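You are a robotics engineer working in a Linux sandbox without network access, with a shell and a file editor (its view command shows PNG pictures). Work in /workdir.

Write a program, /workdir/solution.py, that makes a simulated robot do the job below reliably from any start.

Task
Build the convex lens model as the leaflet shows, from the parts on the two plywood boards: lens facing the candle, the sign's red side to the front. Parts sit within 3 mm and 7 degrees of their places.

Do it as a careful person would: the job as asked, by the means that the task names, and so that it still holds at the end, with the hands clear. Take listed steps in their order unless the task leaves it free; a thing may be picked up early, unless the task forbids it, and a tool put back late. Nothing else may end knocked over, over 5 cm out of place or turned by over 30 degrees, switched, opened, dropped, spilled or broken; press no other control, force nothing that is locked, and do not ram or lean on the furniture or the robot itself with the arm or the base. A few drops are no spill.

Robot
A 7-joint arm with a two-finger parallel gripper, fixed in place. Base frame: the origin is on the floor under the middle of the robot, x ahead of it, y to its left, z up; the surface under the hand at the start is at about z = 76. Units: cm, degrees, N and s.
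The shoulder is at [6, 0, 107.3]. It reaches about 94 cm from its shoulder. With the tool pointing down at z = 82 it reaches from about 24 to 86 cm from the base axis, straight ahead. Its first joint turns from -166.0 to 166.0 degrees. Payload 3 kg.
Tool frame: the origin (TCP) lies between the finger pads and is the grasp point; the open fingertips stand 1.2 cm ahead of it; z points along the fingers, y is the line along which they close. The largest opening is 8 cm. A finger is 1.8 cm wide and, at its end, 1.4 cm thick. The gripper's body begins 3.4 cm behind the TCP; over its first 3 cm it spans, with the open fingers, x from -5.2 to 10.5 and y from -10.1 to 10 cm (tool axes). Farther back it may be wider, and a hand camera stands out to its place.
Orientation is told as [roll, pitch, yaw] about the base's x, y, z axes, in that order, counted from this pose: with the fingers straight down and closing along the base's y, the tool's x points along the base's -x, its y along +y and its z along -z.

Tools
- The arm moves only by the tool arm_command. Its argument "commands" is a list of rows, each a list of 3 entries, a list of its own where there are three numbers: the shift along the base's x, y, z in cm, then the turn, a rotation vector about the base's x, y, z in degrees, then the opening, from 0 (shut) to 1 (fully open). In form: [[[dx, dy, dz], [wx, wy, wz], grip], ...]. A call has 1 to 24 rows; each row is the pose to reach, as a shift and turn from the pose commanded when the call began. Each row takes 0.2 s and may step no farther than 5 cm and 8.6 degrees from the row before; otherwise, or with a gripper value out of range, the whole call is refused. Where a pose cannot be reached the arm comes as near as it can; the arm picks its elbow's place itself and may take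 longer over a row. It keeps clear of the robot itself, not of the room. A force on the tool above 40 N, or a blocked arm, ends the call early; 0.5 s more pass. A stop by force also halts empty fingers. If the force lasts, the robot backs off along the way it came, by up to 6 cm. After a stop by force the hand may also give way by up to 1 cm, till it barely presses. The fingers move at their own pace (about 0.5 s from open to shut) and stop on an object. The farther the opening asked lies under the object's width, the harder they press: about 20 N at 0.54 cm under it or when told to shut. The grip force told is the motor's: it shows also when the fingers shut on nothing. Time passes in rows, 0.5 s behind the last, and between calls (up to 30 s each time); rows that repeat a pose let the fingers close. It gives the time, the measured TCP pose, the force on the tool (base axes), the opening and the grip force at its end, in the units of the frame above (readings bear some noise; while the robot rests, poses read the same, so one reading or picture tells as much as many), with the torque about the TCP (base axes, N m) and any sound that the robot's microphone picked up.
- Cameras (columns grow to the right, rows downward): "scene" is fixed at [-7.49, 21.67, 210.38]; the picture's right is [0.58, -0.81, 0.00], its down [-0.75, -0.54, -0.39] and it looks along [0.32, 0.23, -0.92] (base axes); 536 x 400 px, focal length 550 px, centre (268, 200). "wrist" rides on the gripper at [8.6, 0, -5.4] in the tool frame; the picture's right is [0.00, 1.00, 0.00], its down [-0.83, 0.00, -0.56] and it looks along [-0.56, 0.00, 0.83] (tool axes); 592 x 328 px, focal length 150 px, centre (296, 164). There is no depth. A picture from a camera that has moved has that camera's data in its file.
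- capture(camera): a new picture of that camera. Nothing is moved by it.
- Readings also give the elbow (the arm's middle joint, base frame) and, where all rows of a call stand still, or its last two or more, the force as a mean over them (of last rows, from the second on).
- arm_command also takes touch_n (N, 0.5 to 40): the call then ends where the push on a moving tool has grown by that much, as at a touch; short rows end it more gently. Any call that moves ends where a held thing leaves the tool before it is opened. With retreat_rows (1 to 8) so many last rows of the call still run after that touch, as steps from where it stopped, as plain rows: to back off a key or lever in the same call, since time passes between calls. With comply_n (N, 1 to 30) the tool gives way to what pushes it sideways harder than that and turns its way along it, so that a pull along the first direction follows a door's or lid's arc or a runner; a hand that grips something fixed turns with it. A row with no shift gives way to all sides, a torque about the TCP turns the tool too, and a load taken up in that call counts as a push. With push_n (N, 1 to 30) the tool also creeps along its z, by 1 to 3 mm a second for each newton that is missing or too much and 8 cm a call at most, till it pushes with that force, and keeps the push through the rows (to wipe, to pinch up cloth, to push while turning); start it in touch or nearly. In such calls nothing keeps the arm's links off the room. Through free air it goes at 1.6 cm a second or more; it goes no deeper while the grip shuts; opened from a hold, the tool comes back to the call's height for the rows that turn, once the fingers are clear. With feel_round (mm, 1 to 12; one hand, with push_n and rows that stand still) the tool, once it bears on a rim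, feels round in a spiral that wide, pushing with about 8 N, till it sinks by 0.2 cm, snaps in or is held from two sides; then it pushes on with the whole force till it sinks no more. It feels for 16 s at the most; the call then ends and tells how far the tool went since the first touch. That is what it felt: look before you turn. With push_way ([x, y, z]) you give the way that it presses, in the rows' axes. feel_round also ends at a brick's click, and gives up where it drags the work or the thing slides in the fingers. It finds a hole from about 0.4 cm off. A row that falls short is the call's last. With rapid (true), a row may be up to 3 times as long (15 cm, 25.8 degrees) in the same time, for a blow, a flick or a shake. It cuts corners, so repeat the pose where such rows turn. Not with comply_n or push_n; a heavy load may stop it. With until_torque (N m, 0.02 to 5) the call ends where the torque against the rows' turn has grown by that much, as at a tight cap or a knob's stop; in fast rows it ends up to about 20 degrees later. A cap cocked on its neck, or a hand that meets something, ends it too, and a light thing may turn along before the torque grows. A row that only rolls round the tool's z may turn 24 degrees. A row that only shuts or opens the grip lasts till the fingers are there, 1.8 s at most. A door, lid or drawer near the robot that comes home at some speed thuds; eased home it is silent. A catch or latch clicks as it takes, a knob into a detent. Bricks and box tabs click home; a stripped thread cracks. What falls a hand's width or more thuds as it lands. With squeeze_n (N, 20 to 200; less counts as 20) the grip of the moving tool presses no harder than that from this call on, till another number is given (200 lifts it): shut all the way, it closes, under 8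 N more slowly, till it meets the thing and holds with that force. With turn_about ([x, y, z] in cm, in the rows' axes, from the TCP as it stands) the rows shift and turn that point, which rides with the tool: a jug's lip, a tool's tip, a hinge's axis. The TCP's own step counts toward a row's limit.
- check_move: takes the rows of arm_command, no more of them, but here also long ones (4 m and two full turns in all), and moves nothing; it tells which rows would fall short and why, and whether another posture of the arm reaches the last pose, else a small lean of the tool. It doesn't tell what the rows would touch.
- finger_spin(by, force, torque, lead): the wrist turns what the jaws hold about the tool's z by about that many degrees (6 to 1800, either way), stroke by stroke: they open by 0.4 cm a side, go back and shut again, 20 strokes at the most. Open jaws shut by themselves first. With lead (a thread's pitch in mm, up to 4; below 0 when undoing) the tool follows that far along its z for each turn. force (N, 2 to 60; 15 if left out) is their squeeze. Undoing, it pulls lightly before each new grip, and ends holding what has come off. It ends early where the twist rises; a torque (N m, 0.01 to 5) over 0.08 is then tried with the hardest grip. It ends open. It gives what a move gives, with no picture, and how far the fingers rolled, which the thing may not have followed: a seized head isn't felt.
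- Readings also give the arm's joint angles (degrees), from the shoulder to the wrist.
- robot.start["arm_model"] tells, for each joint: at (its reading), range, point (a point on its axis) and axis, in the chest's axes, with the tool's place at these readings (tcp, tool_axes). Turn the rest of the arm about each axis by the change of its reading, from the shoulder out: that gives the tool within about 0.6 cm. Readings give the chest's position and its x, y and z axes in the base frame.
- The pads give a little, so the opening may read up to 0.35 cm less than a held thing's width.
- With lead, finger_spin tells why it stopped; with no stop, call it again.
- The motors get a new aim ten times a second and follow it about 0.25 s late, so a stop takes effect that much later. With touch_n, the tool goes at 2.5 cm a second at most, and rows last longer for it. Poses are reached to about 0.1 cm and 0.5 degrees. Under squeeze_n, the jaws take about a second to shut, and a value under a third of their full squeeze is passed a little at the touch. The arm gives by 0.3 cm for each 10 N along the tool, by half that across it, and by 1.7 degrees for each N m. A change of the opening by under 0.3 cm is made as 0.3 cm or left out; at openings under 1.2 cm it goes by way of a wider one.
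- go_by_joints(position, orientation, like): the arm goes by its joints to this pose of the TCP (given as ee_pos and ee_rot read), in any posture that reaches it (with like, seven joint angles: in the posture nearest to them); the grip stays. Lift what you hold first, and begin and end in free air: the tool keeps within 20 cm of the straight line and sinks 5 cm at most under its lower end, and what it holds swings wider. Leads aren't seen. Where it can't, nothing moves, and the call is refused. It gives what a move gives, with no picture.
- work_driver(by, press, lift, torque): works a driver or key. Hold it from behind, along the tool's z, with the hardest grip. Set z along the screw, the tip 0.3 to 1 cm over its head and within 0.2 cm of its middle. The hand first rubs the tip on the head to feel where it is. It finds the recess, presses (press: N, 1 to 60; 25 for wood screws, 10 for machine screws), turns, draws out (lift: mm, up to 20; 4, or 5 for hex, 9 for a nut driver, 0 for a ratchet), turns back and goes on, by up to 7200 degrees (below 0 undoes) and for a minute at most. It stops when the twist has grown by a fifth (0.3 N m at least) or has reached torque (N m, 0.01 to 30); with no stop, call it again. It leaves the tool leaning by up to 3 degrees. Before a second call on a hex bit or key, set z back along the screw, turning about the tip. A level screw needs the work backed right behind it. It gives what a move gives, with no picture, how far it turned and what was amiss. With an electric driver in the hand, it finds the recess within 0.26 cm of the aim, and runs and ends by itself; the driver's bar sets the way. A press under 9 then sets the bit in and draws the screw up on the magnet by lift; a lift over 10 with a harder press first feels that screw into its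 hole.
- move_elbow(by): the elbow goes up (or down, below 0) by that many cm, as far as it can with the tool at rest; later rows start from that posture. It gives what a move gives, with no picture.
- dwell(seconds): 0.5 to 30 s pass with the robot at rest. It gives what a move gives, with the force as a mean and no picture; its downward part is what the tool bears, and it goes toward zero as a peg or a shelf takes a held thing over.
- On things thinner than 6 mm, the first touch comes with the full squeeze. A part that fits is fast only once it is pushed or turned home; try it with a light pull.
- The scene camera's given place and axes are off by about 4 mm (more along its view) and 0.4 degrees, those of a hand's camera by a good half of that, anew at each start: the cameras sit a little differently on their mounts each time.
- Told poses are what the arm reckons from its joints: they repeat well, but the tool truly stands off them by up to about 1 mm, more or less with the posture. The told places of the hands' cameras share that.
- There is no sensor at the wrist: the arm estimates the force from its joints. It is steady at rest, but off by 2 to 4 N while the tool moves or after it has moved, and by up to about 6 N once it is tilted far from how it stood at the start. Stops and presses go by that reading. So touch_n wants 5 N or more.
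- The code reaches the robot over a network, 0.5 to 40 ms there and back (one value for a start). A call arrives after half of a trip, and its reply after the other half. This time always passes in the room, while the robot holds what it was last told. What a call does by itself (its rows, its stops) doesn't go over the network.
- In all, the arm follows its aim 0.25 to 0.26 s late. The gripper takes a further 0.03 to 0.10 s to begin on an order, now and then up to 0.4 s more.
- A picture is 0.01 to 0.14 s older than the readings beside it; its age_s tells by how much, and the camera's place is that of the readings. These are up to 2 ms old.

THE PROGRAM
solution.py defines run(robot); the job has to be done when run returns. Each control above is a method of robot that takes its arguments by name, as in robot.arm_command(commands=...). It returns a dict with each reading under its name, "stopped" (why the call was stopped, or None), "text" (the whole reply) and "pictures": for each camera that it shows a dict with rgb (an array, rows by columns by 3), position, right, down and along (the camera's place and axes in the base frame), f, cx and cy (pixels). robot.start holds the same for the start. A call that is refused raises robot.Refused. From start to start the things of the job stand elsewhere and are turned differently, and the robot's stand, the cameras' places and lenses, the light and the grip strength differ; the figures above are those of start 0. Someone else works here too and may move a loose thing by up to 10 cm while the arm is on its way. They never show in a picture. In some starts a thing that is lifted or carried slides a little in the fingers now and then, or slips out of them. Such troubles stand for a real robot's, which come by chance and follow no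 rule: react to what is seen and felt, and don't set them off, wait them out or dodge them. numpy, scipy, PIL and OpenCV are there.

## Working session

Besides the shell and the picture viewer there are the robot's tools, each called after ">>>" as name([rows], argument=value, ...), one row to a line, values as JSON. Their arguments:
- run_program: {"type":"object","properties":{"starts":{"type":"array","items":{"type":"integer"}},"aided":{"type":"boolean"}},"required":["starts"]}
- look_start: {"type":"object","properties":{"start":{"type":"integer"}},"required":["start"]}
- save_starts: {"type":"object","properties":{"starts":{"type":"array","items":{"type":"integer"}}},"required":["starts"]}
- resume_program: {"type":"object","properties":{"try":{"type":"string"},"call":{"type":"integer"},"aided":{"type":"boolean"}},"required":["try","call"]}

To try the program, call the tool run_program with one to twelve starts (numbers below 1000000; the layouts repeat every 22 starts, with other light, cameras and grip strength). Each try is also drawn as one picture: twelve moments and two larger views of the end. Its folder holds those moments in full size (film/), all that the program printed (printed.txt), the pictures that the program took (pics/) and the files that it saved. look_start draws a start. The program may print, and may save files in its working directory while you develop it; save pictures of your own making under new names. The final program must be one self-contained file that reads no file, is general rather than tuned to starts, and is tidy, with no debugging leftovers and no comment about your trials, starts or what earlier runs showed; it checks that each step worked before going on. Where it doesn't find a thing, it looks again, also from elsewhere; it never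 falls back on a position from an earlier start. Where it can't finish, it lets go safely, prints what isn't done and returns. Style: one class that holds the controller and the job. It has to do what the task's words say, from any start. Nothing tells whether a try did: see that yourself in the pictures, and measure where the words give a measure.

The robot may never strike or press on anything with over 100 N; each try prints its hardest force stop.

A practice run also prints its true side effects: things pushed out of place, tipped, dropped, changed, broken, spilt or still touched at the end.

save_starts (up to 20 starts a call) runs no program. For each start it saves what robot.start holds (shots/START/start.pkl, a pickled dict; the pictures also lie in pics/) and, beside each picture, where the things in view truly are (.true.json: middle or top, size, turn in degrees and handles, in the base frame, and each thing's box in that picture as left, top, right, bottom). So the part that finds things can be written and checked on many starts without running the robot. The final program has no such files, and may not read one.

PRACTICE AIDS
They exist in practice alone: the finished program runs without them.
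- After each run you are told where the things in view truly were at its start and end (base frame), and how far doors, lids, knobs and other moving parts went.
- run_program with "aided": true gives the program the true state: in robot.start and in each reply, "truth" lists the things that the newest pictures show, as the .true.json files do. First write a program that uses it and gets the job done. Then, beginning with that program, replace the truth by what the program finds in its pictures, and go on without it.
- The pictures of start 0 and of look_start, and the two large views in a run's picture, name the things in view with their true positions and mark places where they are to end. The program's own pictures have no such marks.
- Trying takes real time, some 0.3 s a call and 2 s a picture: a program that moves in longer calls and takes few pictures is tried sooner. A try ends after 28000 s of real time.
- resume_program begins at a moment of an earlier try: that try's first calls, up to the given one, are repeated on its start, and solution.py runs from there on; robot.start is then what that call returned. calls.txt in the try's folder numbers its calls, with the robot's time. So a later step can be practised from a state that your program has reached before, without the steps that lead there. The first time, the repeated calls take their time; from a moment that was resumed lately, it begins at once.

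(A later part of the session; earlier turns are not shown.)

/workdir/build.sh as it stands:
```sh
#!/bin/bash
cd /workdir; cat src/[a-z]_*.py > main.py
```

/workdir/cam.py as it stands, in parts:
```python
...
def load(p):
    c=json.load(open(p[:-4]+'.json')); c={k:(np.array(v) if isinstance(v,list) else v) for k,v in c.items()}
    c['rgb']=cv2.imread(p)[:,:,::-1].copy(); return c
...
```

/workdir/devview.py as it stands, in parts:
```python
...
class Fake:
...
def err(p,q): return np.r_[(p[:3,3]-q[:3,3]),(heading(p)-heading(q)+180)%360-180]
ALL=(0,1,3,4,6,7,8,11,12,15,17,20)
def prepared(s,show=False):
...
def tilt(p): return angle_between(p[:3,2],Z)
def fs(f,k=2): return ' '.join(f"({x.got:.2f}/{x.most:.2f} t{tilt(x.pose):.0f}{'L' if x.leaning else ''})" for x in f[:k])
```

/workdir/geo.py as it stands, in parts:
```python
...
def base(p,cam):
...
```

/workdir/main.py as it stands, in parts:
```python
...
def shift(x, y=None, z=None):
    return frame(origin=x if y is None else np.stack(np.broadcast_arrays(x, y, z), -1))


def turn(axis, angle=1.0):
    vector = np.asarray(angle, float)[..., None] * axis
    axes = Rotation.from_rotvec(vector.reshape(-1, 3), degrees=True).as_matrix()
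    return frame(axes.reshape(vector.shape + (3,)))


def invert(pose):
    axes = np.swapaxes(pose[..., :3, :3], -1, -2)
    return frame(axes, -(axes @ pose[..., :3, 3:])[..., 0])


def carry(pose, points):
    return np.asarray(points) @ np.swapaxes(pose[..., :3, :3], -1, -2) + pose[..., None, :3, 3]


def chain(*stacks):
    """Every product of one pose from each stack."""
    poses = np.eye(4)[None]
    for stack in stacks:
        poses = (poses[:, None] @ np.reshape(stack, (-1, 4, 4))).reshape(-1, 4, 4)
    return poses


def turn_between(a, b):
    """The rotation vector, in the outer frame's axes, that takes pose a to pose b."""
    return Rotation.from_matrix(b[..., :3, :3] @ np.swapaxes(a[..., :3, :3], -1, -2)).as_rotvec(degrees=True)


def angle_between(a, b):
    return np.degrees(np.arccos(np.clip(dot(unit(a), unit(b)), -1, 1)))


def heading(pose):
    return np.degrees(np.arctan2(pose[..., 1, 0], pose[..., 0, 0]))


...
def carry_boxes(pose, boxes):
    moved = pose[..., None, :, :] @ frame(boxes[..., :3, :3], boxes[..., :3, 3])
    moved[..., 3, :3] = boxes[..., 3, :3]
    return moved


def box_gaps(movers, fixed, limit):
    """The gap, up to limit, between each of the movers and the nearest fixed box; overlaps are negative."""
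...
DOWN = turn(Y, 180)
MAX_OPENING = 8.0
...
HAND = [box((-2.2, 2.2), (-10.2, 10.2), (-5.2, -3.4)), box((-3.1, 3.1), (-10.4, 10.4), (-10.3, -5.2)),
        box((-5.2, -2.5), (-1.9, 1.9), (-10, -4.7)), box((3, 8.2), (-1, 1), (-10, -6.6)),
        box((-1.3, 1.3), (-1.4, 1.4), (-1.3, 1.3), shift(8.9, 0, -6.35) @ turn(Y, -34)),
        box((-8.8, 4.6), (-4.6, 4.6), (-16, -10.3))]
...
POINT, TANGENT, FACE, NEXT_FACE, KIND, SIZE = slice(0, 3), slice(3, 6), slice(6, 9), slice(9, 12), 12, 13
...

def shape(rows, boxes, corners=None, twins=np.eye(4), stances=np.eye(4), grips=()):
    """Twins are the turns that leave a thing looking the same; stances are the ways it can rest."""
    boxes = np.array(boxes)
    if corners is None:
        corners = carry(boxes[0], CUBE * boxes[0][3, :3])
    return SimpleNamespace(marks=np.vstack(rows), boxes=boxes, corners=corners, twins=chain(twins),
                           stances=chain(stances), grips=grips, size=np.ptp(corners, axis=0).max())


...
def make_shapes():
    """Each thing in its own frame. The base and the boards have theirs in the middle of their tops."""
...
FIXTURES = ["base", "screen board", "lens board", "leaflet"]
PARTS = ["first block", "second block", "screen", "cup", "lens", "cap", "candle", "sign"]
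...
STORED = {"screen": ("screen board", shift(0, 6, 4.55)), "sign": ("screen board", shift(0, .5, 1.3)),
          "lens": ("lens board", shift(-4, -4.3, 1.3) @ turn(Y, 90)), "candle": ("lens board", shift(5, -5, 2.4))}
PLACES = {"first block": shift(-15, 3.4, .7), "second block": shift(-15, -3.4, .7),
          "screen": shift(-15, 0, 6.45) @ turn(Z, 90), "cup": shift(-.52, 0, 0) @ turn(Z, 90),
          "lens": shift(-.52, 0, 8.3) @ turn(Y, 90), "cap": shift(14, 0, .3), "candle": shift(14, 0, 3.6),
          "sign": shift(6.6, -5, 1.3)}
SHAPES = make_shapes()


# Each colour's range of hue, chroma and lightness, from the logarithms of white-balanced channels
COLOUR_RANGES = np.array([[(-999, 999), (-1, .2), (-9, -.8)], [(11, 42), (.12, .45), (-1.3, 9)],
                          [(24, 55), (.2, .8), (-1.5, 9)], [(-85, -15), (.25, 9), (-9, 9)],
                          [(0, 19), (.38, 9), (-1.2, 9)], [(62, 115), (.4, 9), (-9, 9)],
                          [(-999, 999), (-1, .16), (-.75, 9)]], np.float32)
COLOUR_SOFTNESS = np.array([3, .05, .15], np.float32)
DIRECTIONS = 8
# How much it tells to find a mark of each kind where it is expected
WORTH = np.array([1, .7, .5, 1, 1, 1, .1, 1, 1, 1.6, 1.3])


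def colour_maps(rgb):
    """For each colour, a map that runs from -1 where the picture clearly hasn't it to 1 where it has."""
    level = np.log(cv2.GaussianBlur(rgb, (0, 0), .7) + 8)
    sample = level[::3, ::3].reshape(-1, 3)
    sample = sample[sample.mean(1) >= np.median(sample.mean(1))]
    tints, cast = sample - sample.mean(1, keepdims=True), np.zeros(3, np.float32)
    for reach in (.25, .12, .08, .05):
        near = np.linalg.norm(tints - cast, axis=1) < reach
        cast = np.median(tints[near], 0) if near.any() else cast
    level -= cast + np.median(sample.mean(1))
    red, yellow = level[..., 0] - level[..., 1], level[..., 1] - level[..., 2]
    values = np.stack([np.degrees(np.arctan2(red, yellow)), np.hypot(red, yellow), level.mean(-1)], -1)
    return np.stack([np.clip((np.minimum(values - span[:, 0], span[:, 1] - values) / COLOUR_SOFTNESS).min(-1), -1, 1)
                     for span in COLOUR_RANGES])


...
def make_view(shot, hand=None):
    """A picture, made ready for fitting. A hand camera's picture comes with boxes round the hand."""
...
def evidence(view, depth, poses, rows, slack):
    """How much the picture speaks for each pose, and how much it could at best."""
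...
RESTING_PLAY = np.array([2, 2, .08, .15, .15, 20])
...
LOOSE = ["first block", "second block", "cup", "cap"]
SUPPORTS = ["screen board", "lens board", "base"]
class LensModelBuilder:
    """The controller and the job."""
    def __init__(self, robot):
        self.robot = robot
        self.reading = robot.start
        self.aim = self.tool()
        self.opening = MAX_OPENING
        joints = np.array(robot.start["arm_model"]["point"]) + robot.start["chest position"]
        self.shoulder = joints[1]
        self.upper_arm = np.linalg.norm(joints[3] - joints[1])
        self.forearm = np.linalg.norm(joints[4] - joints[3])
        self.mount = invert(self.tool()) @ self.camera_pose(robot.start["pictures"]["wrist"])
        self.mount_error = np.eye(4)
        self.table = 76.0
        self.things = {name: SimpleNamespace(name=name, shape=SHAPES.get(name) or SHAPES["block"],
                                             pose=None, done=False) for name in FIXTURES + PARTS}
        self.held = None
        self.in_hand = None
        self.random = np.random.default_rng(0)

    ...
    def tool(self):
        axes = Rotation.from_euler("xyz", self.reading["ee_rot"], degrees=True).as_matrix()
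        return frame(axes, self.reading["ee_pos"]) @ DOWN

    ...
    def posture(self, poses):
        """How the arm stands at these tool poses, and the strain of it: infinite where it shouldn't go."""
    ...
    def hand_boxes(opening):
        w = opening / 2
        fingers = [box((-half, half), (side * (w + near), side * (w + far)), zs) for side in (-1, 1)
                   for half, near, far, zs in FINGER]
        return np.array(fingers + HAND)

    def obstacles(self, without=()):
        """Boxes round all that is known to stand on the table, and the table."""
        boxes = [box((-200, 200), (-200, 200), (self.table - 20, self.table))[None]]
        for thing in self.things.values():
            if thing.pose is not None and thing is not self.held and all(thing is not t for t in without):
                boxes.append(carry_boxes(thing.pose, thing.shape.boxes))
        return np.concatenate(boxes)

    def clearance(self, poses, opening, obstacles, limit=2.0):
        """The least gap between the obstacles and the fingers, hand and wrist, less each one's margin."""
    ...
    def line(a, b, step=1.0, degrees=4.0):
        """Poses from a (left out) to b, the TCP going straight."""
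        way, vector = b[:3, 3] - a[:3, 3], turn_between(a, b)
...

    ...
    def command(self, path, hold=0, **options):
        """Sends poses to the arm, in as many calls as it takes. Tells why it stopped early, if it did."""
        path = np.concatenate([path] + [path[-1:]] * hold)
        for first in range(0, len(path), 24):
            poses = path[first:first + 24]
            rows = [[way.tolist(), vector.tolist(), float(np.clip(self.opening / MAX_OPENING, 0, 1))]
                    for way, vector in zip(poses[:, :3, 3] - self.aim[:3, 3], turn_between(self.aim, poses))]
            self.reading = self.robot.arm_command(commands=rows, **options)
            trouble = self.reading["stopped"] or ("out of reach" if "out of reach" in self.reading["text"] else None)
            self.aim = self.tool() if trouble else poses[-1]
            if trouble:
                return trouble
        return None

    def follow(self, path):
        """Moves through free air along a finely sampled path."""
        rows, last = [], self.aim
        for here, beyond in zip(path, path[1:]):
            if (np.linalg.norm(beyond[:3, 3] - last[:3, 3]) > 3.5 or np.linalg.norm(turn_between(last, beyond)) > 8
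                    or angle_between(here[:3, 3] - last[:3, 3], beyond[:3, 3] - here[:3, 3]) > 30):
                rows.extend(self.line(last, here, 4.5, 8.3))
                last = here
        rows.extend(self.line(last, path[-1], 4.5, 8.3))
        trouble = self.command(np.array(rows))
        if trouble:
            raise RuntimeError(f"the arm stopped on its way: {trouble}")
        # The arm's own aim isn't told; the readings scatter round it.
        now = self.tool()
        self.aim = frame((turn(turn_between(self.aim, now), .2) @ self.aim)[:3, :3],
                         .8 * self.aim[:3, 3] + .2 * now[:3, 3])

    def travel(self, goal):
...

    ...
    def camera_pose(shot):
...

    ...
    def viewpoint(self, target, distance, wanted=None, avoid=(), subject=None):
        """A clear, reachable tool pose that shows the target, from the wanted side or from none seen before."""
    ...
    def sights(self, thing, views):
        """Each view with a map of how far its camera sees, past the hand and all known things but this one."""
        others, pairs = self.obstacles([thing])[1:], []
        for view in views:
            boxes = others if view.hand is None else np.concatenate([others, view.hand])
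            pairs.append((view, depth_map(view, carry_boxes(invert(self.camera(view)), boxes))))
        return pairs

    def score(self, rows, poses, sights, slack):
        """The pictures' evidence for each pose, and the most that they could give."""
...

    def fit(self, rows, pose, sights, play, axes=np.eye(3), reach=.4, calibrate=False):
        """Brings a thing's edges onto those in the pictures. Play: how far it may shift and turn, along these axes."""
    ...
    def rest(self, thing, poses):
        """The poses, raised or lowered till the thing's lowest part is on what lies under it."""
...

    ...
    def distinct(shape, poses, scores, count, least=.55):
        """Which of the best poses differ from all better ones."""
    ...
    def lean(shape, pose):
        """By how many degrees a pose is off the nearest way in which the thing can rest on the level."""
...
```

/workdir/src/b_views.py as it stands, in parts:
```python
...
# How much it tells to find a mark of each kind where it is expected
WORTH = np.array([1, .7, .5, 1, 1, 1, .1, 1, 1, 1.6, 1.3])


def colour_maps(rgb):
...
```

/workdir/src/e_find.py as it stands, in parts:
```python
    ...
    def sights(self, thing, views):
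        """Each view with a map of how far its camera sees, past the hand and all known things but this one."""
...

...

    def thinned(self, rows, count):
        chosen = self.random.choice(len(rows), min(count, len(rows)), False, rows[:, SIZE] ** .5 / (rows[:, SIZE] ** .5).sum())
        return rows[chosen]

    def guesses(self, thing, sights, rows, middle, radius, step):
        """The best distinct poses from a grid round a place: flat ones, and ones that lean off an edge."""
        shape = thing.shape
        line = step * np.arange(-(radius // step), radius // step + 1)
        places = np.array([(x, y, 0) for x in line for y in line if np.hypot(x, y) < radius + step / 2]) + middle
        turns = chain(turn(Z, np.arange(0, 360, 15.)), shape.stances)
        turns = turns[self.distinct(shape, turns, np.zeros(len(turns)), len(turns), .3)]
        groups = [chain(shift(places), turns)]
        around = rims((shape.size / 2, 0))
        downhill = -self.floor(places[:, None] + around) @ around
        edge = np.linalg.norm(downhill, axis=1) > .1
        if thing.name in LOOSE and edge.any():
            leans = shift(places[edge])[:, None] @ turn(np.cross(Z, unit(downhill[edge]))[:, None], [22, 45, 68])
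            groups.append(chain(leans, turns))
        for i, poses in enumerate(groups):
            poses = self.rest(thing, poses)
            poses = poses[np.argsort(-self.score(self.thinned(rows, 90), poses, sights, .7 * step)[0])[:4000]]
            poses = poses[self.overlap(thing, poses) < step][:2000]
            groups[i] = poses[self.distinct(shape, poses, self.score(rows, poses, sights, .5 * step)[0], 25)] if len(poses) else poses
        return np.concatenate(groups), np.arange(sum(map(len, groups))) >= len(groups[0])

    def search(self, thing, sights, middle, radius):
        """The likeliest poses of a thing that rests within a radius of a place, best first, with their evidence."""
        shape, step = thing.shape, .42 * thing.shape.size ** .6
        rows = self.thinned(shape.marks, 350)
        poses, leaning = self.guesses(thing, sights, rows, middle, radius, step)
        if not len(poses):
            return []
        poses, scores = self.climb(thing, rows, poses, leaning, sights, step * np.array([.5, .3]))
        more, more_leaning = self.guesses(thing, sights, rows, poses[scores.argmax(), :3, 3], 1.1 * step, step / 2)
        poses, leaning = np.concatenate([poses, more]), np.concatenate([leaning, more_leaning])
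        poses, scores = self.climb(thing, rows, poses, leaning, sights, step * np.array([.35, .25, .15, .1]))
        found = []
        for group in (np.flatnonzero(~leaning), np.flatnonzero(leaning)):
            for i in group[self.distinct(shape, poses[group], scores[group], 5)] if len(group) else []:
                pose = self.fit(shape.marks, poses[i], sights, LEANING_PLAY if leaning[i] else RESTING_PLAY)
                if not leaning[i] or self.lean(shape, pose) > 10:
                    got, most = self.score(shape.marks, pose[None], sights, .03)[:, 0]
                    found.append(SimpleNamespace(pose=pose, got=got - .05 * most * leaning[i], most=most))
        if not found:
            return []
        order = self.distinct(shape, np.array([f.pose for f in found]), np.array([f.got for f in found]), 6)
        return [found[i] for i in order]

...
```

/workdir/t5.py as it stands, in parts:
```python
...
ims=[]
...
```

```bash
cd /workdir; sed -i "s/{'L' if x.leaning else ''}//" devview.py; python3 t5.py
```

```text
1 cup far [-1.1  1.1  0.5] (0.55/0.97 t24) (0.18/0.98 t24) 4  one near [-0.9  1.2  0.4] (0.49/0.58 t23) (0.09/0.27 t97) 1
1 cap far [ 0.  -0.1  0.1] (1.78/2.31 t0) (0.11/0.23 t90) 2  one near [ 0.1 -0.1  0.1] (0.65/0.74 t0) (0.00/0.07 t69) 1
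1 first block far [-0.1  0.1  0.1] (2.02/2.83 t90) (1.75/3.18 t90) 6  one near [-0.   0.   0.1] (1.01/1.22 t90) (0.80/1.45 t90) 1
1 second block far [-0.   0.1  0. ] (0.62/0.92 t90) (0.58/0.95 t90) 5  one near [-0.1 -0.1  0.1] (1.12/1.52 t90) (0.85/1.53 t90) 2
3 cup far [ 0.  -0.1 -0. ] (0.52/1.28 t0) (0.11/1.32 t0) 4  one near [ 0.  -0.  -0.1] (0.46/0.58 t0) (0.28/0.60 t49) 1
3 cap far [ 0.  -0.1  0.1] (1.19/1.27 t90) (0.89/1.35 t90) 2  one near [-0.1  0.1  0.1] (0.79/0.97 t90) (0.73/1.21 t180) 1
3 first block far [ 0.1 -0.1 -0. ] (1.28/3.11 t0) (1.13/2.56 t0) 6  one near [ 3.1 -1.2 -0. ] (0.94/1.46 t0) (0.71/1.11 t180) 2
3 second block far [ 0.1  0.  -0. ] (1.14/2.56 t0) (1.04/2.52 t0) 6  one near [ 0.1 -0.  -0.1] (0.87/1.38 t0) (0.71/1.03 t180) 2
7 cup far [-0.   0.   0.1] (0.59/1.21 t0) (0.19/1.12 t0) 4  one near [ 0.  -0.   0.2] (0.52/0.59 t0) (0.23/0.58 t52) 1
7 cap far [ 0.  -0.   0.1] (1.44/1.79 t42) (0.78/1.91 t137) 2  one near [-0.1 -0.2 -0.4] (0.57/0.84 t27) (0.56/0.86 t39) 1
7 first block far [ 0.  -0.1  0.1] (1.93/3.41 t0) (1.49/2.79 t180) 6  one near [-0.  0.  0.] (0.91/1.35 t0) (0.71/1.20 t49) 2
7 second block far [ 0. -0.  0.] (1.30/1.74 t90) (1.03/2.02 t90) 6  one near [-0.  -0.1  0. ] (1.03/1.51 t90) (0.84/1.16 t90) 2
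11 cup far [-1.4 -0.7  0.2] (0.69/1.02 t23) (0.23/1.03 t23) 4  one near [-1.4 -0.7  0.2] (0.48/0.58 t22) (0.08/0.30 t97) 1
11 cap far [-0.1  0.1 -0.1] (1.86/2.38 t0) (0.05/0.22 t90) 2  one near [-0.1  0.  -0.1] (0.74/1.09 t0) (0.21/1.20 t180) 1
11 first block far [-0.2 -0.  -0.1] (1.90/3.33 t0) (1.75/2.94 t0) 7  one near [-0.2  0.  -0.1] (1.03/1.38 t0) (0.77/0.93 t180) 2
11 second block far [-0.2 -0.  -0.1] (1.75/2.94 t0) (1.22/2.29 t180) 7  one near [-0.2  0.  -0.1] (1.16/1.67 t0) (0.79/1.31 t180) 2
12 cup far [-1.8 -2.9  2. ] (0.08/0.86 t29) (0.03/0.53 t54) 4  one near [ 0.1 -0.1  0.2] (0.49/0.58 t0) (0.09/0.29 t167) 1
12 cap far [-0.2 -0.2  0.1] (1.72/1.82 t90) (1.04/2.06 t180) 2  one near [ 0.1 -0.1  0.1] (0.90/1.13 t90) (0.47/1.08 t155) 1
12 first block far [ 0.1 -0.2  0.1] (1.90/3.33 t0) (1.78/2.84 t90) 6  one near [ 0.  -0.1  0. ] (0.94/1.31 t90) (0.81/1.37 t0) 2
12 second block far [ 0.1 -0.2  0.1] (1.89/3.33 t0) (1.30/2.66 t180) 7  one near [0.1 0.  0.1] (0.98/1.46 t0) (0.76/1.11 t180) 2
15 cup far [-0.1 -0.1 -0.1] (0.56/0.91 t0) (0.30/0.95 t14) 4  one near [ 0.1 -0.1  0. ] (0.50/0.59 t0) (0.06/0.25 t125) 1
15 cap far [-0.  -0.2 -0.1] (1.55/2.01 t42) (0.98/2.04 t128) 3  one near [-0.1 -0.  -0.3] (0.97/1.18 t46) (0.50/1.05 t136) 1
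15 first block far [ 0.2 -0.1 -0. ] (1.76/3.00 t0) (1.41/2.95 t0) 6  one near [ 0.2 -0.  -0.1] (1.08/1.59 t0) (0.77/1.26 t180) 2
15 second block far [ 0.2 -0.1 -0. ] (1.75/3.00 t0) (1.36/2.30 t180) 6  one near [ 0.1 -0.  -0.1] (1.07/1.45 t0) (0.91/1.10 t180) 2
```

```bash
cd /workdir; python3 - <<'E'
p='/workdir/src/e_find.py';s=open(p).read()
a=s.index("    def thinned(");b=s.index("    def guesses(")
s=s[:a]+'''    def thinned(self, rows, count):
        """Some of the marks of each kind, standing for them all."""
        kept = []
        for kind in np.unique(rows[:, KIND]):
            alike = self.random.permutation(rows[rows[:, KIND] == kind])
            kept.append(alike[:int(count * SHARE[int(kind)])].copy())
            kept[-1][:, SIZE] *= len(alike) / len(kept[-1])
        return np.vstack(kept)

'''+s[b:]
s=s.replace("self.thinned(rows, 90)","self.thinned(rows, 20)").replace("self.thinned(shape.marks, 350)","self.thinned(shape.marks, 70)").replace("[0], 25)]","[0], 30)]")
open(p,'w').write(s)
p='/workdir/src/b_views.py';s=open(p).read()
s=s.replace("1.6, 1.3])\n","1.6, 1.3])\nSHARE = np.array([1, 1, 1, 1, 1, 1, 1, 2, 4, 1, 1])\n")
open(p,'w').write(s)
E
./build.sh
cat > t5.py <<'E'
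from devview import *
for s in ALL:
    b,P,V=prepared(s);T=b.things;n='cup';print(s,end=' ')
    for vs in (V[4:6],V[4:6],V[4:5],V[5:6],V[2:6]):
        f=b.search(T[n],b.sights(T[n],vs),T['lens board'].pose[:3,3],21); print(np.linalg.norm(err(f[0].pose,P[n])[:3]).round(1),fs(f,1),end=' | ')
    print()
E
python3 t5.py
```

```text
0 0.2 (0.27/0.84 t0) | 0.2 (0.30/0.84 t0) | 11.4 (0.20/0.68 t42) | 0.2 (0.20/0.45 t0) | 0.2 (0.49/2.25 t0) | 
1 1.6 (0.55/0.97 t23) | 1.6 (0.55/0.97 t24) | 19.1 (0.25/0.60 t52) | 1.2 (0.37/0.61 t21) | 1.6 (1.05/1.99 t24) | 
3 0.1 (0.52/1.28 t0) | 0.1 (0.51/1.28 t0) | 8.5 (0.27/0.58 t21) | 0.1 (0.37/0.64 t0) | 0.2 (0.81/2.74 t0) | 
4 0.1 (0.70/1.26 t0) | 0.1 (0.67/1.26 t0) | 0.1 (0.24/0.62 t0) | 0.1 (0.42/0.65 t0) | 0.1 (1.08/2.71 t0) | 
6 0.1 (0.34/1.29 t0) | 0.1 (0.33/1.29 t0) | 9.0 (0.17/0.62 t49) | 0.2 (0.24/0.66 t0) | 0.2 (0.56/2.72 t0) | 
7 0.1 (0.59/1.21 t0) | 0.2 (0.58/1.21 t0) | 0.1 (0.29/0.59 t0) | 0.1 (0.29/0.62 t0) | 0.2 (0.85/2.61 t0) | 
8 0.2 (0.66/1.28 t0) | 0.2 (0.66/1.28 t0) | 0.2 (0.24/0.65 t0) | 0.1 (0.44/0.64 t0) | 0.2 (1.20/2.70 t0) | 
11 1.4 (0.64/1.03 t22) | 1.4 (0.65/1.03 t22) | 11.7 (0.19/0.60 t0) | 1.6 (0.52/0.62 t23) | 1.6 (0.92/2.17 t23) | 
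12 14.2 (0.08/0.40 t41) | 0.2 (0.66/1.17 t0) | 6.1 (0.12/0.70 t36) | 2.4 (0.33/0.62 t19) | 0.3 (0.87/2.56 t0) | 
15 0.2 (0.55/0.92 t0) | 0.2 (0.55/0.92 t0) | 11.6 (0.25/0.70 t70) | 0.2 (0.47/0.59 t0) | 0.2 (0.75/2.38 t0) | 
17 0.1 (0.52/1.22 t0) | 0.1 (0.52/1.22 t0) | 7.0 (0.17/0.67 t57) | 0.1 (0.36/0.62 t0) | 0.1 (0.73/2.66 t0) | 
20 0.1 (0.73/1.28 t0) | 0.1 (0.73/1.28 t0) | 20.7 (0.24/0.67 t60) | 0.1 (0.54/0.64 t0) | 0.1 (1.10/2.71 t0) | 
```

```bash
cd /workdir; cat > t6.py <<'E'
from devview import *
for s in (0,8):
    P,log=pickle.load(open(f'/workdir/runs/010_start{s}/log.pkl','rb'))
    b=LensModelBuilder(Fake(log[0][1]))
    print(log[3][2].keys(), log[3][2]['position'], log[3][1]['ee_pos'], log[3][1]['ee_rot'])
    for n,r,c in log[2:12]:
        b.reading=r;d=invert(b.tool())@b.camera_pose(c)@invert(b.mount)
        print(n,(d[:3,3]*10).round(1),turn_between(np.eye(4),d).round(2),c.get('age_s'))
E
python3 t6.py; python3 -c "
import pickle;P,l=pickle.load(open('/workdir/runs/010_start0/log.pkl','rb'));print(l[5][1]['text'])"
```

```text
dict_keys(['position', 'right', 'down', 'along', 'f', 'cx', 'cy', 'age_s', 'rgb']) [ 39.55  31.05 114.94] [45.53, 37.1, 109.4] [0.2, 0.1, 45.1]
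high [-0.3 -0.5 -0.3] [-0.04 -0.01  0.04] 0.024
high [-0.1 -0.4 -0.4] [-0.01 -0.02  0.04] 0.034
lens board [ 0.  -0.  -0.3] [0.   0.01 0.05] 0.044
lens board [ 0.4 -0.8 -0.1] [ 0.01  0.01 -0.01] 0.032
cup [-0.  -0.6  0.4] [-0.06  0.06  0.07] 0.03
cup [ 1.1 -0.7 -0.2] [-0.04  0.03  0.04] 0.03
cap [ 0.9 -0.6  0. ] [-0.04  0.06 -0.01] 0.039
cap [ 0.3 -0.9  0.2] [0.03 0.05 0.09] 0.043
base [ 0.2 -0.7  0.3] [ 0.02 -0.03  0.  ] 0.041
base [ 0.6 -1.  -0.3] [ 0.02 -0.03  0.04] 0.017
dict_keys(['position', 'right', 'down', 'along', 'f', 'cx', 'cy', 'age_s', 'rgb']) [ 44.12  24.37 114.92] [48.81, 31.51, 109.38] [0.2, 0.1, 56.0]
high [ 1.  -0.7 -0. ] [ 0.09 -0.09 -0.05] 0.098
high [ 0.8 -0.5 -0.3] [ 0.07 -0.1  -0.07] 0.074
lens board [ 0.6 -0.5  0. ] [ 0.08 -0.02  0.  ] 0.092
lens board [ 1.8 -0.2 -0.2] [ 0.14  0.02 -0.04] 0.093
cup [ 1.7 -0.2  0.1] [ 0.1  -0.02 -0.06] 0.098
cup [1.9 0.5 0.1] [ 0.09  0.02 -0.1 ] 0.095
cap [ 1.3 -0.1  0.3] [ 0.08 -0.02 -0.01] 0.103
cap [0.3 0.1 0. ] [ 0.06 -0.06 -0.03] 0.089
base [ 1.  -0.5  0.3] [ 0.05 -0.   -0.09] 0.101
base [ 1.4 -0.6  0.2] [ 0.09 -0.07 -0.09] 0.086
clock: 10.2
ee_pos: [67.14, 32.1, 91.55]
ee_rot: [0.1, 0.0, 90.1]
force: [-1.7, -2.1, -0.5]
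wrist_torque: [0.2, -0.09, 0.13]
width: 8.01
grasp_force: 0.0
joint angles: [28.0, 34.4, -0.4, 92.6, 0.3, 53.2, -62.6]
elbow: [27.81, 11.49, 128.71]
joints allow a turn about the tool's z of: [200.0, -170.0]
chest position: [0.01, -0.02, 107.3]
chest axes: [[1.0, 0.0, 0.0], [0.0, 1.0, 0.0], [0.0, 0.0, 1.0]]
```

```bash
cd /workdir; python3 - <<'E'
p='/workdir/src/b_shapes.py';s=open(p).read()
s=s.replace('''def shape(rows, boxes, corners=None, twins=np.eye(4), stances=np.eye(4), grips=()):''','''def shape(rows, boxes, corners=None, twins=np.eye(4), stances=np.eye(4)):''').replace("stances=chain(stances), grips=grips, size","stances=chain(stances), size")
s=s.replace('''SHAPES = make_shapes()
''','''SHAPES = make_shapes()


def make_grips(name, sides, slants, point, depths, width):
    """Tool poses in a part's frame, by the side it is taken from, the distance from a point and the slant."""
    slants = np.arange(-slants, slants + 1, SLANT_STEP)
    poses = np.array([[shift(*point) @ turn(Z, side) @ turn(Y, slants) @ shift(0, 0, depth) @ DOWN for depth in depths]
                      for side in sides])
    if name == "lens":
        poses = turn(X, 90) @ poses
    costs = np.abs(slants) / 60 + .15 * np.arange(len(depths))[:, None] + np.zeros(poses.shape[:3])
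    room = box_gaps(carry_boxes(poses, np.array(HAND)), SHAPES[name].boxes, 1).min(-1)
    return SimpleNamespace(poses=poses.reshape(-1, 4, 4), costs=np.where(room > .3, costs, np.inf).ravel(),
                           slants=len(slants), width=width)


SLANT_STEP = 10
GRIPS = {"block": make_grips("block", (0, 90), 130, (0, 0, 0), (.85, 1.1, 1.3), 2.4),
         "screen": make_grips("screen", (0,), 40, (0, 0, 4.6), (0, .5), .3),
         "sign": make_grips("sign", (0, 180), 50, (0, 0, 1.4), (0, .5), .3),
         "cup": make_grips("cup", range(0, 180, 15), 30, (0, 0, 7.0), (0,), 5.4),
         "lens": make_grips("lens", (0,), 0, (0, 0, 0), (.8, 1.1), .8),
         "cap": make_grips("cap", (0,), 130, (0, 0, 0), (.6, 1.1, 1.35), 3.2),
         "candle": make_grips("candle", (0,), 50, (0, 0, 1.9), (0,), 1.3)}
# How far each part sinks into its place, and flat spots where a part can be set down to be gripped anew
SINKING = {"block": .9, "screen": 1.6, "cup": 1.15, "lens": 1.3, "cap": .6, "candle": 1.2, "sign": 1.2}
SPOTS = {"base": [(-8.5, -3), (-8.5, 3), (7, 2.5), (7, -1.5)], "screen board": [(-5.5, -5.5), (0, -5.5), (5.5, -5.5)],
         "lens board": [(-5, 4), (0, 3), (5, 4), (.5, -4)]}
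''')
open(p,'w').write(s)

p='/workdir/src/c_arm.py';s=open(p).read()
s=s.replace('''        self.things = {name: SimpleNamespace(name=name, shape=SHAPES.get(name) or SHAPES["block"],
                                             pose=None, done=False) for name in FIXTURES + PARTS}
''','''        self.headroom = HEADROOM
        self.things = {}
        for name in FIXTURES + PARTS:
            kind = name if name in SHAPES else "block"
            self.things[name] = SimpleNamespace(name=name, kind=kind, shape=SHAPES[kind], pose=None, last_seen=None,
                                                slotted=False, place=None)
        self.base = self.things["base"]
''')
s=s.replace("(self.table - 20, self.table))","(self.table - 20, self.table + self.headroom))")
s=s.replace('''            rows = [[way.tolist(), vector.tolist(), float(np.clip(self.opening / MAX_OPENING, 0, 1))]
''','''            grip = 0.0 if self.held else min(self.opening / MAX_OPENING, 1.0)
            rows = [[way.tolist(), vector.tolist(), grip]
''')
s=s.replace("trouble = self.command(np.array(rows))","trouble = self.command(np.array(rows), hold=3)")
open(p,'w').write(s)
open('/workdir/src/b_const.py','a').write('''HEADROOM = 10.0
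STANDOFF = 4.0
SPARE_OPENING = 1.2


''')
p='/workdir/src/e_find.py';s=open(p).read()
s=s.replace('''        others, pairs = self.obstacles([thing])[1:], []
''','''        others, pairs = self.obstacles([thing])[1:], []
        if self.held not in (None, thing):
            others = np.concatenate([others, carry_boxes(self.tool() @ self.in_hand, self.held.shape.boxes)])
''').replace("if self.held not in (None, thing):","if self.held and self.held is not thing:")
open(p,'w').write(s)
E
sed -i '/^$/N;/^\n$/N;/^\n\n$/D' src/b_const.py
cat >> src/d_look.py <<'E'
    def view(self, shot):
        return make_view(shot, carry_boxes(self.tool(), self.hand_boxes(self.reading["width"])[:8]))

    def look(self):
        return self.view(self.robot.capture(camera="wrist")["pictures"]["wrist"])

    def look_at(self, target, distance, wanted=None, earlier=(), subject=None):
        """Takes a picture of a place: from the wanted side, else from another side than the earlier ones."""
        avoid = [view.told[:3, 3] - target for view in earlier]
        for farther in (1, 1.25, 1.6, 2.2):
            pose = self.viewpoint(target, distance * farther, wanted, avoid, subject)
            if pose is not None:
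                self.travel(pose)
                break
        return self.look()

    def look_down(self, place, bearing):
        """Takes a picture from high above a place, or as near to that as the arm gets."""
        for share in (1, .85, .7, .55):
            spot = self.shoulder + share * (place - self.shoulder)
            pose = shift(spot[0], spot[1], self.table + OVERVIEW_HEIGHT) @ turn(Z, bearing) @ DOWN
            if np.isfinite(self.posture(pose).strain):
                self.travel(pose)
                break
        return self.look()

E
cat >> src/b_views.py <<'E'
OVERVIEW_HEIGHT = 33.5
SURE = .3
E
cat > src/f_survey.py <<'E'
    # ------------------------------------------------------------------ learning where everything is

    def agreement(self, thing, pose, sights):
        """From about -1 to 1: how well the pictures bear out a pose. Too little in view counts as no evidence."""
        got, most = self.score(thing.shape.marks, pose[None], sights, .05)[:, 0]
        return got / max(most, .25)

    def locate(self, thing, views, middle, radius, least=SURE):
        """Searches pictures for a thing and notes its pose, if it is there. Gives the likeliest poses."""
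        found = self.search(thing, self.sights(thing, views), middle, radius)
        if not found or found[0].got < least * max(found[0].most, .25):
            return []
        thing.pose = thing.last_seen = found[0].pose
        return found

    def find_base(self):
        here = self.tool()[:3, 3]
        pictures = self.robot.start["pictures"]
        for view in (self.view(pictures["wrist"]), make_view(pictures["scene"])):
            if self.locate(self.base, [view], here, 50, .45):
                return
        bearing = np.degrees(np.arctan2(here[1], here[0]))
        for aside in bearing + np.array([0, -40, 40, -80, 80]):
            place = turn(Z, aside)[:3, 0] * 55
            if self.locate(self.base, [self.look_down(place, aside)], place, 45, .45):
                return
        raise RuntimeError("the base wasn't found")

    def survey(self):
        """Finds the base, the boards and the leaflet from above, checks the hand camera, and finds the parts."""
        self.find_base()
        middle = self.base.pose[:3, 3]
        facing = self.base.pose @ turn(Z, 0 if self.base.pose[:3, 1] @ (middle - self.shoulder) > 0 else 180)
        above = [self.look_down(place, heading(facing) + 90) for place in carry(facing, [(-18, -8, 0), (18, -8, 0)])]
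        if not self.locate(self.base, above, middle, 8):
            raise RuntimeError("the base wasn't found again")
        for name in FIXTURES[1:]:
            views = list(above)
            for place in carry(facing, [(0, 0, 0), (-38, -5, 0), (38, -5, 0)]):
                if self.locate(self.things[name], views[-2:], middle, 52):
                    break
                views.append(self.look_down(place, heading(facing) + 90))
        for name, (board, place) in STORED.items():
            if self.things[board].pose is None:
                raise RuntimeError(f"the {board} wasn't found")
            self.things[name].slotted = True
            self.move_note(self.things[name], self.things[board].pose @ place)
        self.calibrate(facing, above)
        for name, parts in (("lens board", ["cup", "cap"]), ("screen board", ["first block", "second block"])):
            self.survey_board(self.things[name], [self.things[part] for part in parts])
        self.headroom = 0.0

    @staticmethod
    def move_note(thing, pose):
        thing.pose = thing.last_seen = pose

    def calibrate(self, facing, above):
        """Learns how the hand camera truly sits on its mount, from views of the base from several sides."""
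        views = list(above)
        for x, side in ((-5, (0, .6, 1)), (0, (-.7, 0, 1)), (5, (0, -.6, 1)), (0, (.7, 0, 1))):
            views.append(self.look_at(carry(facing, [(x, 0, 0)])[0], 19, facing[:3, :3] @ side))
        for reach in (.8, .4):
            self.base.pose = self.fit(self.base.shape.marks, self.base.pose, self.sights(self.base, views),
                                      (2, 2, 1, .1, .1, 5), reach=reach, calibrate=True)
        if self.agreement(self.base, self.base.pose, self.sights(self.base, views)) < SURE:
            raise RuntimeError("the views of the base don't agree")
        self.table = self.base.pose[2, 3] - 2 * self.base.shape.boxes[0, 3, 2]

    def survey_board(self, board, loose):
        middle = board.pose[:3, 3]
        views = [self.look_at(middle, 25, Z)]
        views.append(self.look_at(middle, 24, earlier=views))
        board.pose = self.fit(board.shape.marks, self.rest(board, board.pose), self.sights(board, views), RESTING_PLAY, reach=.8)
        for name, (home, place) in STORED.items():
            if home == board.name:
                self.move_note(self.things[name], board.pose @ place)
        for thing in loose:
            thing.last_seen = board.pose
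            if not self.locate(thing, views, middle, 21, .22):
                self.scout(thing)

    def scout(self, thing):
        """Looks for a part from afar: round where it was last seen, then over the boards and the base."""
        thing.pose, thing.slotted = None, False
        places = [thing.last_seen[:3, 3]] * 2 + [self.things[name].pose[:3, 3] for name in SUPPORTS]
        seen = []
        for place in places:
            place = np.append(place[:2], self.table + 2)
            seen.append(self.look_at(place, 25, None if seen else Z, seen))
            seen.append(self.look_at(place, 22, earlier=seen))
            if self.locate(thing, seen[-2:], place, 28, .22):
                return

    def find(self, thing):
        """Looks at a part from near by, until views from different sides leave no doubt about how it lies."""
        views = []
        for _ in range(10):
            if thing.pose is None:
                views = []
                self.scout(thing)
                if thing.pose is None:
                    break
            middle = carry(thing.pose, thing.shape.corners).mean(0)
            views.append(self.look_at(middle, 9 + .6 * thing.shape.size, earlier=views, subject=thing))
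            if thing.slotted and self.measure(thing, views, SLOTTED_PLAY):
                if len(views) > 1:
                    return
                continue
            found = self.locate(thing, views, middle, 2.5) if len(views) > 1 else []
            if not found or self.agreement(thing, thing.pose, self.sights(thing, views[-1:])) < SURE:
                views = views[-1:]
                thing.slotted = False
                if not self.locate(thing, views, middle, 12):
                    thing.pose = None
            elif len(found) == 1 or len(views) > 3 or found[0].got - found[1].got > .25 * found[0].got ** .5:
                return
        raise RuntimeError(f"the {thing.name} wasn't found")

    def measure(self, thing, views, play, reach=.35):
        """Corrects the pose of a thing that should be about where it is noted. Tells whether it is there."""
        sights = self.sights(thing, views)
        pose = self.fit(thing.shape.marks, thing.pose, sights, play, reach=reach)
        if self.agreement(thing, pose, sights[-1:]) < LEAST_SEEN.get(thing.kind, SURE):
            return False
        if thing is self.base:
            for part in self.things.values():
                if part.place is not None:
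                    part.pose = pose @ invert(thing.pose) @ part.pose
        self.move_note(thing, pose)
        return True

E
cat >> src/b_views.py <<'E'
SLOTTED_PLAY = np.array([.2, .2, .08, 1.5, 1.5, 1])
LEAST_SEEN = {"lens": -1, "screen": .1}


E
cat > src/g_handle.py <<'E'
    # ------------------------------------------------------------------ choosing grips

    def effort(self, thing, tools):
        """What it costs to take or leave a part with the tool at each pose: infinite where there is no room."""
        tools, size = tools.reshape(-1, 4, 4), tools.shape[:-2]
        costs = np.full(len(tools), np.inf)
        slant = angle_between(tools[:, :3, 2], -Z)
        left = np.flatnonzero(slant < 62)
        costs[left] = slant[left] / 90
        obstacles, opening = self.obstacles([thing]), GRIPS[thing.kind].width + SPARE_OPENING
        for lift, back in ((0, 0), (SINKING[thing.kind] + 1.5, 0), (0, STANDOFF / 2), (0, STANDOFF)):
            poses = shift(0, 0, lift) @ tools[left] @ shift(0, 0, -back)
            costs[left] += self.posture(poses).strain / 4
            poses, left = poses[np.isfinite(costs[left])], left[np.isfinite(costs[left])]
            gaps = self.clearance(poses, opening, obstacles, .5)
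            costs[left] += np.where(gaps > 0, .5 - gaps, np.inf)
            left = left[gaps > 0]
        return costs.reshape(size)

    def efforts(self, thing, poses):
        """For each pose of a part and each of its grips: the least effort, and which twin of the pose gives it."""
        tools = (poses[:, None] @ thing.shape.twins)[:, :, None] @ GRIPS[thing.kind].poses
        costs = np.concatenate([self.effort(thing, some) for some in np.array_split(tools, len(tools) // 8 + 1)])
        return costs.min(1) + GRIPS[thing.kind].costs / 2, costs.argmin(1)

    def waystations(self, thing):
        """Poses in which a part can be set down clear of all else: upright, or lying as it does now."""
        places = np.concatenate([carry(self.things[name].pose, [(x, y, 0) for x, y in spots]) for name, spots in SPOTS.items()])
        stances = thing.shape.stances
        likeness = chain(stances, thing.shape.twins)[:, 2, :3] @ thing.pose[2, :3]
        turns = chain(turn(Z, np.arange(0, 360, 30.)), stances[sorted({0, 1, likeness.argmax() // len(thing.shape.twins)})])
        turns = turns[self.distinct(thing.shape, turns, np.zeros(len(turns)), len(turns), .2)]
        poses = self.rest(thing, chain(shift(places), turns))
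        others = self.obstacles([thing] + [self.things[name] for name in SUPPORTS])[1:]
        return poses[box_gaps(carry_boxes(poses, thing.shape.boxes), others, 2).min(-1) > 1.5]

    def plan(self, thing, goal):
        """The next grip on a part, and where to set it down first if no one grip can take it to its goal."""
        grips = GRIPS[thing.kind]
        if len(thing.shape.twins) > 4:
            up = thing.pose[2, :3]
            thing.pose = thing.pose @ turn(Z, np.degrees(np.arctan2(up[1], up[0])))
        (take, leave), (twins, _) = self.efforts(thing, np.stack([thing.pose, goal]))

        def grip(index):
            return thing.shape.twins[twins[index]] @ grips.poses[index]

        direct = take + leave
        if direct.min() < 4 or (thing.name not in LOOSE and np.isfinite(direct.min())):
            return grip(direct.argmin()), None
        if thing.name not in LOOSE or np.isinf(take.min()):
            raise RuntimeError(f"there is no room to grip the {thing.name}")

        # A part may be set down a little askew, and tips onto its face as the fingers open.
        stations = self.waystations(thing)
        there, station_twins = self.efforts(thing, stations)
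        skews = np.arange(-TIPPING[thing.kind], TIPPING[thing.kind] + 1)
        index = np.arange(len(take))[:, None]
        beside = np.clip(index + skews, 0, len(take) - 1)
        arrivals = there[:, beside] + np.where((index + skews) // grips.slants == index // grips.slants,
                                               np.abs(skews) / (1 + skews.max()), np.inf)
        arrive = arrivals.min(-1)
        onward = (there + leave).min(1)
        onward = np.minimum(onward, REGRIP + (there + (arrive + onward[:, None]).min(0)).min(1))
        total = take + arrive + onward[:, None] + REGRIP
        if direct.min() < total.min():
            return grip(direct.argmin()), None
        if np.isinf(total.min()):
            raise RuntimeError(f"no grip takes the {thing.name} to its place")
        station, first = np.unravel_index(total.argmin(), total.shape)
        level = beside[first, arrivals[station, first].argmin()]
        tool = stations[station] @ thing.shape.twins[station_twins[station, level]] @ grips.poses[level]
        return grip(first), self.rest(thing, tool @ invert(grip(first)))

    # ------------------------------------------------------------------ handling parts

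    def creep(self, goal, step=.4, force=9):
        """Moves straight and slowly. Tells why it stopped early, if it did."""
        return self.command(self.line(self.aim, goal, step, 2), hold=2, touch_n=force)

    def pick(self, thing, grip):
        width = GRIPS[thing.kind].width
        self.opening = width + SPARE_OPENING
        self.travel(thing.pose @ grip @ shift(0, 0, -STANDOFF))
        leaning = self.lean(thing.shape, thing.pose) > 8 or thing.slotted
        if not self.measure(thing, [self.look()], (.15, .15, .06) + ((1.5, 1.5, 1.5) if leaning else (.15, .15, 2))):
            raise RuntimeError(f"the {thing.name} isn't where it was")
        tool = thing.pose @ grip
        self.follow(self.line(self.aim, tool @ shift(0, 0, -STANDOFF)))
        if self.creep(tool):
            self.follow(self.line(self.aim, tool @ shift(0, 0, -STANDOFF)))
            raise RuntimeError(f"the fingers met something on their way to the {thing.name}")
        self.held, self.in_hand = thing, invert(self.tool()) @ thing.pose
        self.command(self.aim[None], hold=6, squeeze_n=SQUEEZE)
        if abs(self.reading["width"] - width + .1) > min(.5, .2 + width / 4) or self.reading["width"] < .05:
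            self.release()
            raise RuntimeError(f"the fingers didn't close on the {thing.name} as they should")
        self.opening, thing.slotted, thing.place = self.reading["width"], False, None
        if self.creep(shift(0, 0, SINKING[thing.kind] + 1.5) @ self.aim, .3, 15):
            raise RuntimeError(f"the {thing.name} didn't come up")

    def release(self):
        """Opens a little and draws the fingers back."""
        thing, self.held = self.held, None
        self.move_note(thing, self.tool() @ self.in_hand)
        self.opening = max(GRIPS[thing.kind].width, self.reading["width"]) + SPARE_OPENING
        self.command(self.aim[None], hold=5)
        self.creep(self.aim @ shift(0, 0, -STANDOFF))

    def measure_held(self, view):
        """Corrects the pose of the held part in the hand."""
        thing, tool = self.held, self.tool()
        sights = self.sights(thing, [view])
        pose = self.fit(thing.shape.marks, tool @ self.in_hand, sights, HELD_PLAY, tool[:3, :3], .3)
        if self.agreement(thing, pose, sights) < LEAST_SEEN.get(thing.kind, SURE):
            raise RuntimeError(f"the {thing.name} isn't in the hand as it should be")
        self.in_hand = invert(tool) @ pose

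    def lower(self, tool):
        """Lowers the held part till it bears, and eases the load. Gives how far above the aimed-at pose it stays."""
        self.creep(shift(0, 0, -OVERSHOOT) @ tool, .1, 7)
        height = self.tool()[2, 3]
        self.command((shift(0, 0, height - self.aim[2, 3]) @ self.aim)[None], hold=1)
        return height - tool[2, 3]

    def set_down(self, thing, pose):
        self.travel(shift(0, 0, 1.5) @ pose @ invert(self.in_hand))
        self.measure_held(self.look())
        self.lower(self.rest(thing, self.tool() @ self.in_hand) @ invert(self.in_hand))
        self.release()

    def goal(self, thing):
        """Where a part goes, given how the parts that hold it have come to stand."""
        if thing.name in HOLDERS:
            holder = self.things[HOLDERS[thing.name][0]]
            places = [self.things[name].pose[:3, 3] - (self.base.pose @ PLACES[name])[:3, 3] for name in HOLDERS[thing.name]]
            return shift(np.mean(places, 0) * (1, 1, 0)) @ self.base.pose @ PLACES[thing.name]
        return self.base.pose @ PLACES[thing.name]

    def insert(self, thing):
        sinking = SINKING[thing.kind]
        tools = self.goal(thing) @ thing.shape.twins @ invert(self.in_hand)
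        twin = thing.shape.twins[self.effort(thing, tools).argmin()]

        def tool(height):
            return shift(0, 0, height) @ self.goal(thing) @ twin @ invert(self.in_hand)

        self.travel(tool(sinking + 1.5))
        for nudge in NUDGES:
            for height in (sinking + .5, sinking + .3):
                view = self.look()
                self.measure_held(view)
                if not self.measure(self.base, [view], BASE_PLAY):
                    raise RuntimeError("the base isn't where it was")
                if thing.name in ("lens", "candle"):
                    self.measure(self.things[HOLDERS[thing.name][0]], [view], MOUNTED_PLAY)
                aside = shift(self.base.pose[:3, :2] @ nudge)
                self.follow(self.line(self.aim, aside @ tool(height)))
            if self.lower(aside @ tool(0)) < .4 * sinking:
                self.release()
                return
            self.creep(shift(0, 0, .8) @ self.aim)
        raise RuntimeError(f"the {thing.name} doesn't go into its place")

    def install(self, thing):
        for _ in range(4):
            self.find(thing)
            grip, station = self.plan(thing, self.goal(thing))
            self.pick(thing, grip)
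            if station is not None:
                self.set_down(thing, station)
                continue
            self.insert(thing)
            thing.place = thing.name
            views = []
            for _ in range(2):
                views.append(self.look_at(thing.pose[:3, 3], 9 + .6 * thing.shape.size, earlier=views, subject=thing))
            self.measure(self.base, views, BASE_PLAY)
            self.measure(thing, views, MOUNTED_PLAY)
            return

    def build(self):
        self.survey()
        for name in PARTS:
            self.install(self.things[name])


def run(robot):
    LensModelBuilder(robot).build()
E
cat >> src/b_views.py <<'E'
HELD_PLAY = np.array([.12, .1, .12, .5, 2, .5])
BASE_PLAY = np.array([.3, .3, .12, .15, .15, .6])
MOUNTED_PLAY = np.array([.15, .15, .12, 1, 1, 2])
HOLDERS = {"screen": ["first block", "second block"], "lens": ["cup"], "candle": ["cap"]}
TIPPING = {"block": 2, "cap": 3, "cup": 0}
REGRIP = 2.0
SQUEEZE = 20
OVERSHOOT = .2
NUDGES = [(0, 0), (0, 0), (.06, 0), (-.06, 0), (0, .06), (0, -.06)]


E
./build.sh
cat > dev.py <<'E'
import sys,pickle,time,traceback; sys.path.insert(0,'/workdir')
from main import *
np.set_printoptions(precision=2,suppress=True,linewidth=200)
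def pv(p): return f"{p[:3,3].round(2)} h{heading(p):.1f} t{angle_between(p[:3,2],Z):.1f}"
def dv(a,b,axes=None):
    A=np.eye(3) if axes is None else axes[:3,:3]
    return f"d{((b[:3,3]-a[:3,3])@A*10).round(1)}mm r{(turn_between(a,b)@A).round(1)}"
class Dev(LensModelBuilder):
    def __init__(s,robot):
        s.lines=[];s.shots=[];super().__init__(robot)
    def say(s,*a): s.lines.append(f"{s.reading['clock']:.0f} "+' '.join(map(str,a)))
    def view(s,shot):
        v=super().view(shot); v.id=len(s.shots)
        s.shots.append(dict(shot=shot,reading={k:x for k,x in s.reading.items() if k not in('pictures','truth')},poses={n:t.pose for n,t in s.things.items()},held=s.held and s.held.name,in_hand=s.in_hand,mount=s.mount_error,table=s.table))
        return v
    def command(s,path,hold=0,**o):
        r=super().command(path,hold,**o)
        if r or 'sound' in s.reading['text']: s.say('   STOP',r,s.reading['force'],s.reading.get('sound'),'w',s.reading['width'])
        return r
    def locate(s,t,views,m,r,*a):
        f=super().locate(t,views,m,r,*a); s.say(' locate',t.name,[getattr(v,'id',-1) for v in views],r,pv(f[0].pose) if f else None,[f"{x.got:.2f}/{x.most:.2f}" for x in f[:2]]); return f
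    def agreement(s,*a):
        s.ag=super().agreement(*a); return s.ag
    def measure(s,t,views,*a,**k):
        p=t.pose;r=super().measure(t,views,*a,**k); s.say(' measure',t.name,[v.id for v in views],r,f"{s.ag:.2f}",dv(p,t.pose,s.base.pose)); return r
    def measure_held(s,v):
        p=s.in_hand
        try: return super().measure_held(v)
        finally: s.say(' held',[v.id],f"{s.ag:.2f}",dv(p,s.in_hand),'y',s.in_hand[1,3].round(2),'w',s.reading['width'])
    def plan(s,t,*a):
        g,st=super().plan(t,*a); s.say('PLAN',t.name,pv(t.pose),'tool tilt',angle_between((t.pose@g)[:3,2],-Z).round(),'grip',g[:3,3].round(1),'station',None if st is None else pv(st)); return g,st
    def pick(s,t,g):
        try: return super().pick(t,g)
        finally: s.say(' picked w',s.reading['width'],s.reading['grasp_force'])
    def lower(s,tool,*a):
        e=dv(tool,s.tool(),s.base.pose);f0=s.reading['force'];r=super().lower(tool,*a); s.say(' LOWER from',e,'->',dv(tool,s.tool(),s.base.pose),f"left {r:.2f}",'F',np.subtract(s.reading['force'],f0).round(1)); return r
    def calibrate(s,*a):
        super().calibrate(*a); s.say('calib',dv(np.eye(4),s.mount_error),pv(s.base.pose),f"{s.ag:.2f}")
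def run(robot):
    b=Dev(robot)
    try: b.build()
    except Exception: b.lines.append(traceback.format_exc()[-700:]); print(b.lines[-1][-200:])
    for n in PARTS:
        t=b.things[n]
        if t.place is not None: b.say('END',n,(invert(b.base.pose)@t.pose)[:3,3]-PLACES[t.place][:3,3])
    open('log.txt','w').write('\n'.join(b.lines)+'\n'); pickle.dump(b.shots,open('shots.pkl','wb'))
E
echo "import sys; sys.path.insert(0,'/workdir')
from dev import run" > solution.py
cat > t7.py <<'E'
from devview import *
for s in ALL:
    b,P,V=prepared(s);T=b.things;b.headroom=0
    for n,near in (('cup',V[6:8]),('cap',V[8:9]),('first block',V[15:16]),('second block',V[17:19])):
        b.locate(T[n],near,P[n][:3,3],4)
    out=[]
    for n in PARTS:
        t=time.time()
        try:
            g,st=b.plan(T[n],b.base.pose@PLACES[n]); out.append(f"{n[:3]} {angle_between((T[n].pose@g)[:3,2],-Z):.0f}"+('' if st is None else f" st{tilt(st):.0f} {time.time()-t:.0f}s"))
        except RuntimeError as e: out.append(str(e))
        T[n].pose=b.base.pose@PLACES[n]
    print(s,' | '.join(out))
E
python3 t7.py
```

```text
0 fir 0 | there is no room to grip the second block | scr 10 | cup 0 | len 45 | cap 0 | can 0 | sig 0
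1 there is no room to grip the first block | sec 30 st0 1s | scr 0 | cup 23 | len 45 | cap 0 | can 0 | sig 0
3 fir 0 | there is no room to grip the second block | scr 0 | cup 0 | len 45 | cap 25 st30 3s | can 0 | sig 0
4 fir 20 | sec 0 | scr 0 | cup 0 | len 30 | cap 0 | can 0 | sig 0
6 fir 0 | sec 0 | scr 20 | cup 0 | len 30 | cap 0 | can 0 | sig 0
7 fir 20 | sec 0 st90 1s | scr 0 | cup 0 | len 30 | cap 41 | can 0 | sig 0
8 fir 0 | sec 30 st0 1s | scr 0 | cup 0 | len 45 | cap 0 | can 0 | sig 0
11 fir 0 | sec 0 | scr 0 | cup 22 | len 45 | cap 0 | can 0 | sig 0
12 fir 20 st20 1s | sec 0 | scr 20 | cup 0 | len 45 | cap 15 st30 3s | can 0 | sig 0
15 fir 10 | sec 0 | scr 20 | cup 0 | len 30 | cap 4 st30 2s | can 0 | sig 0
17 fir 30 st20 1s | no grip takes the second block to its place | scr 10 | cup 0 | len 45 | cap 0 | can 0 | sig 30
20 fir 20 | there is no room to grip the second block | scr 0 | cup 0 | len 45 | cap 0 | can 0 | sig 0
```

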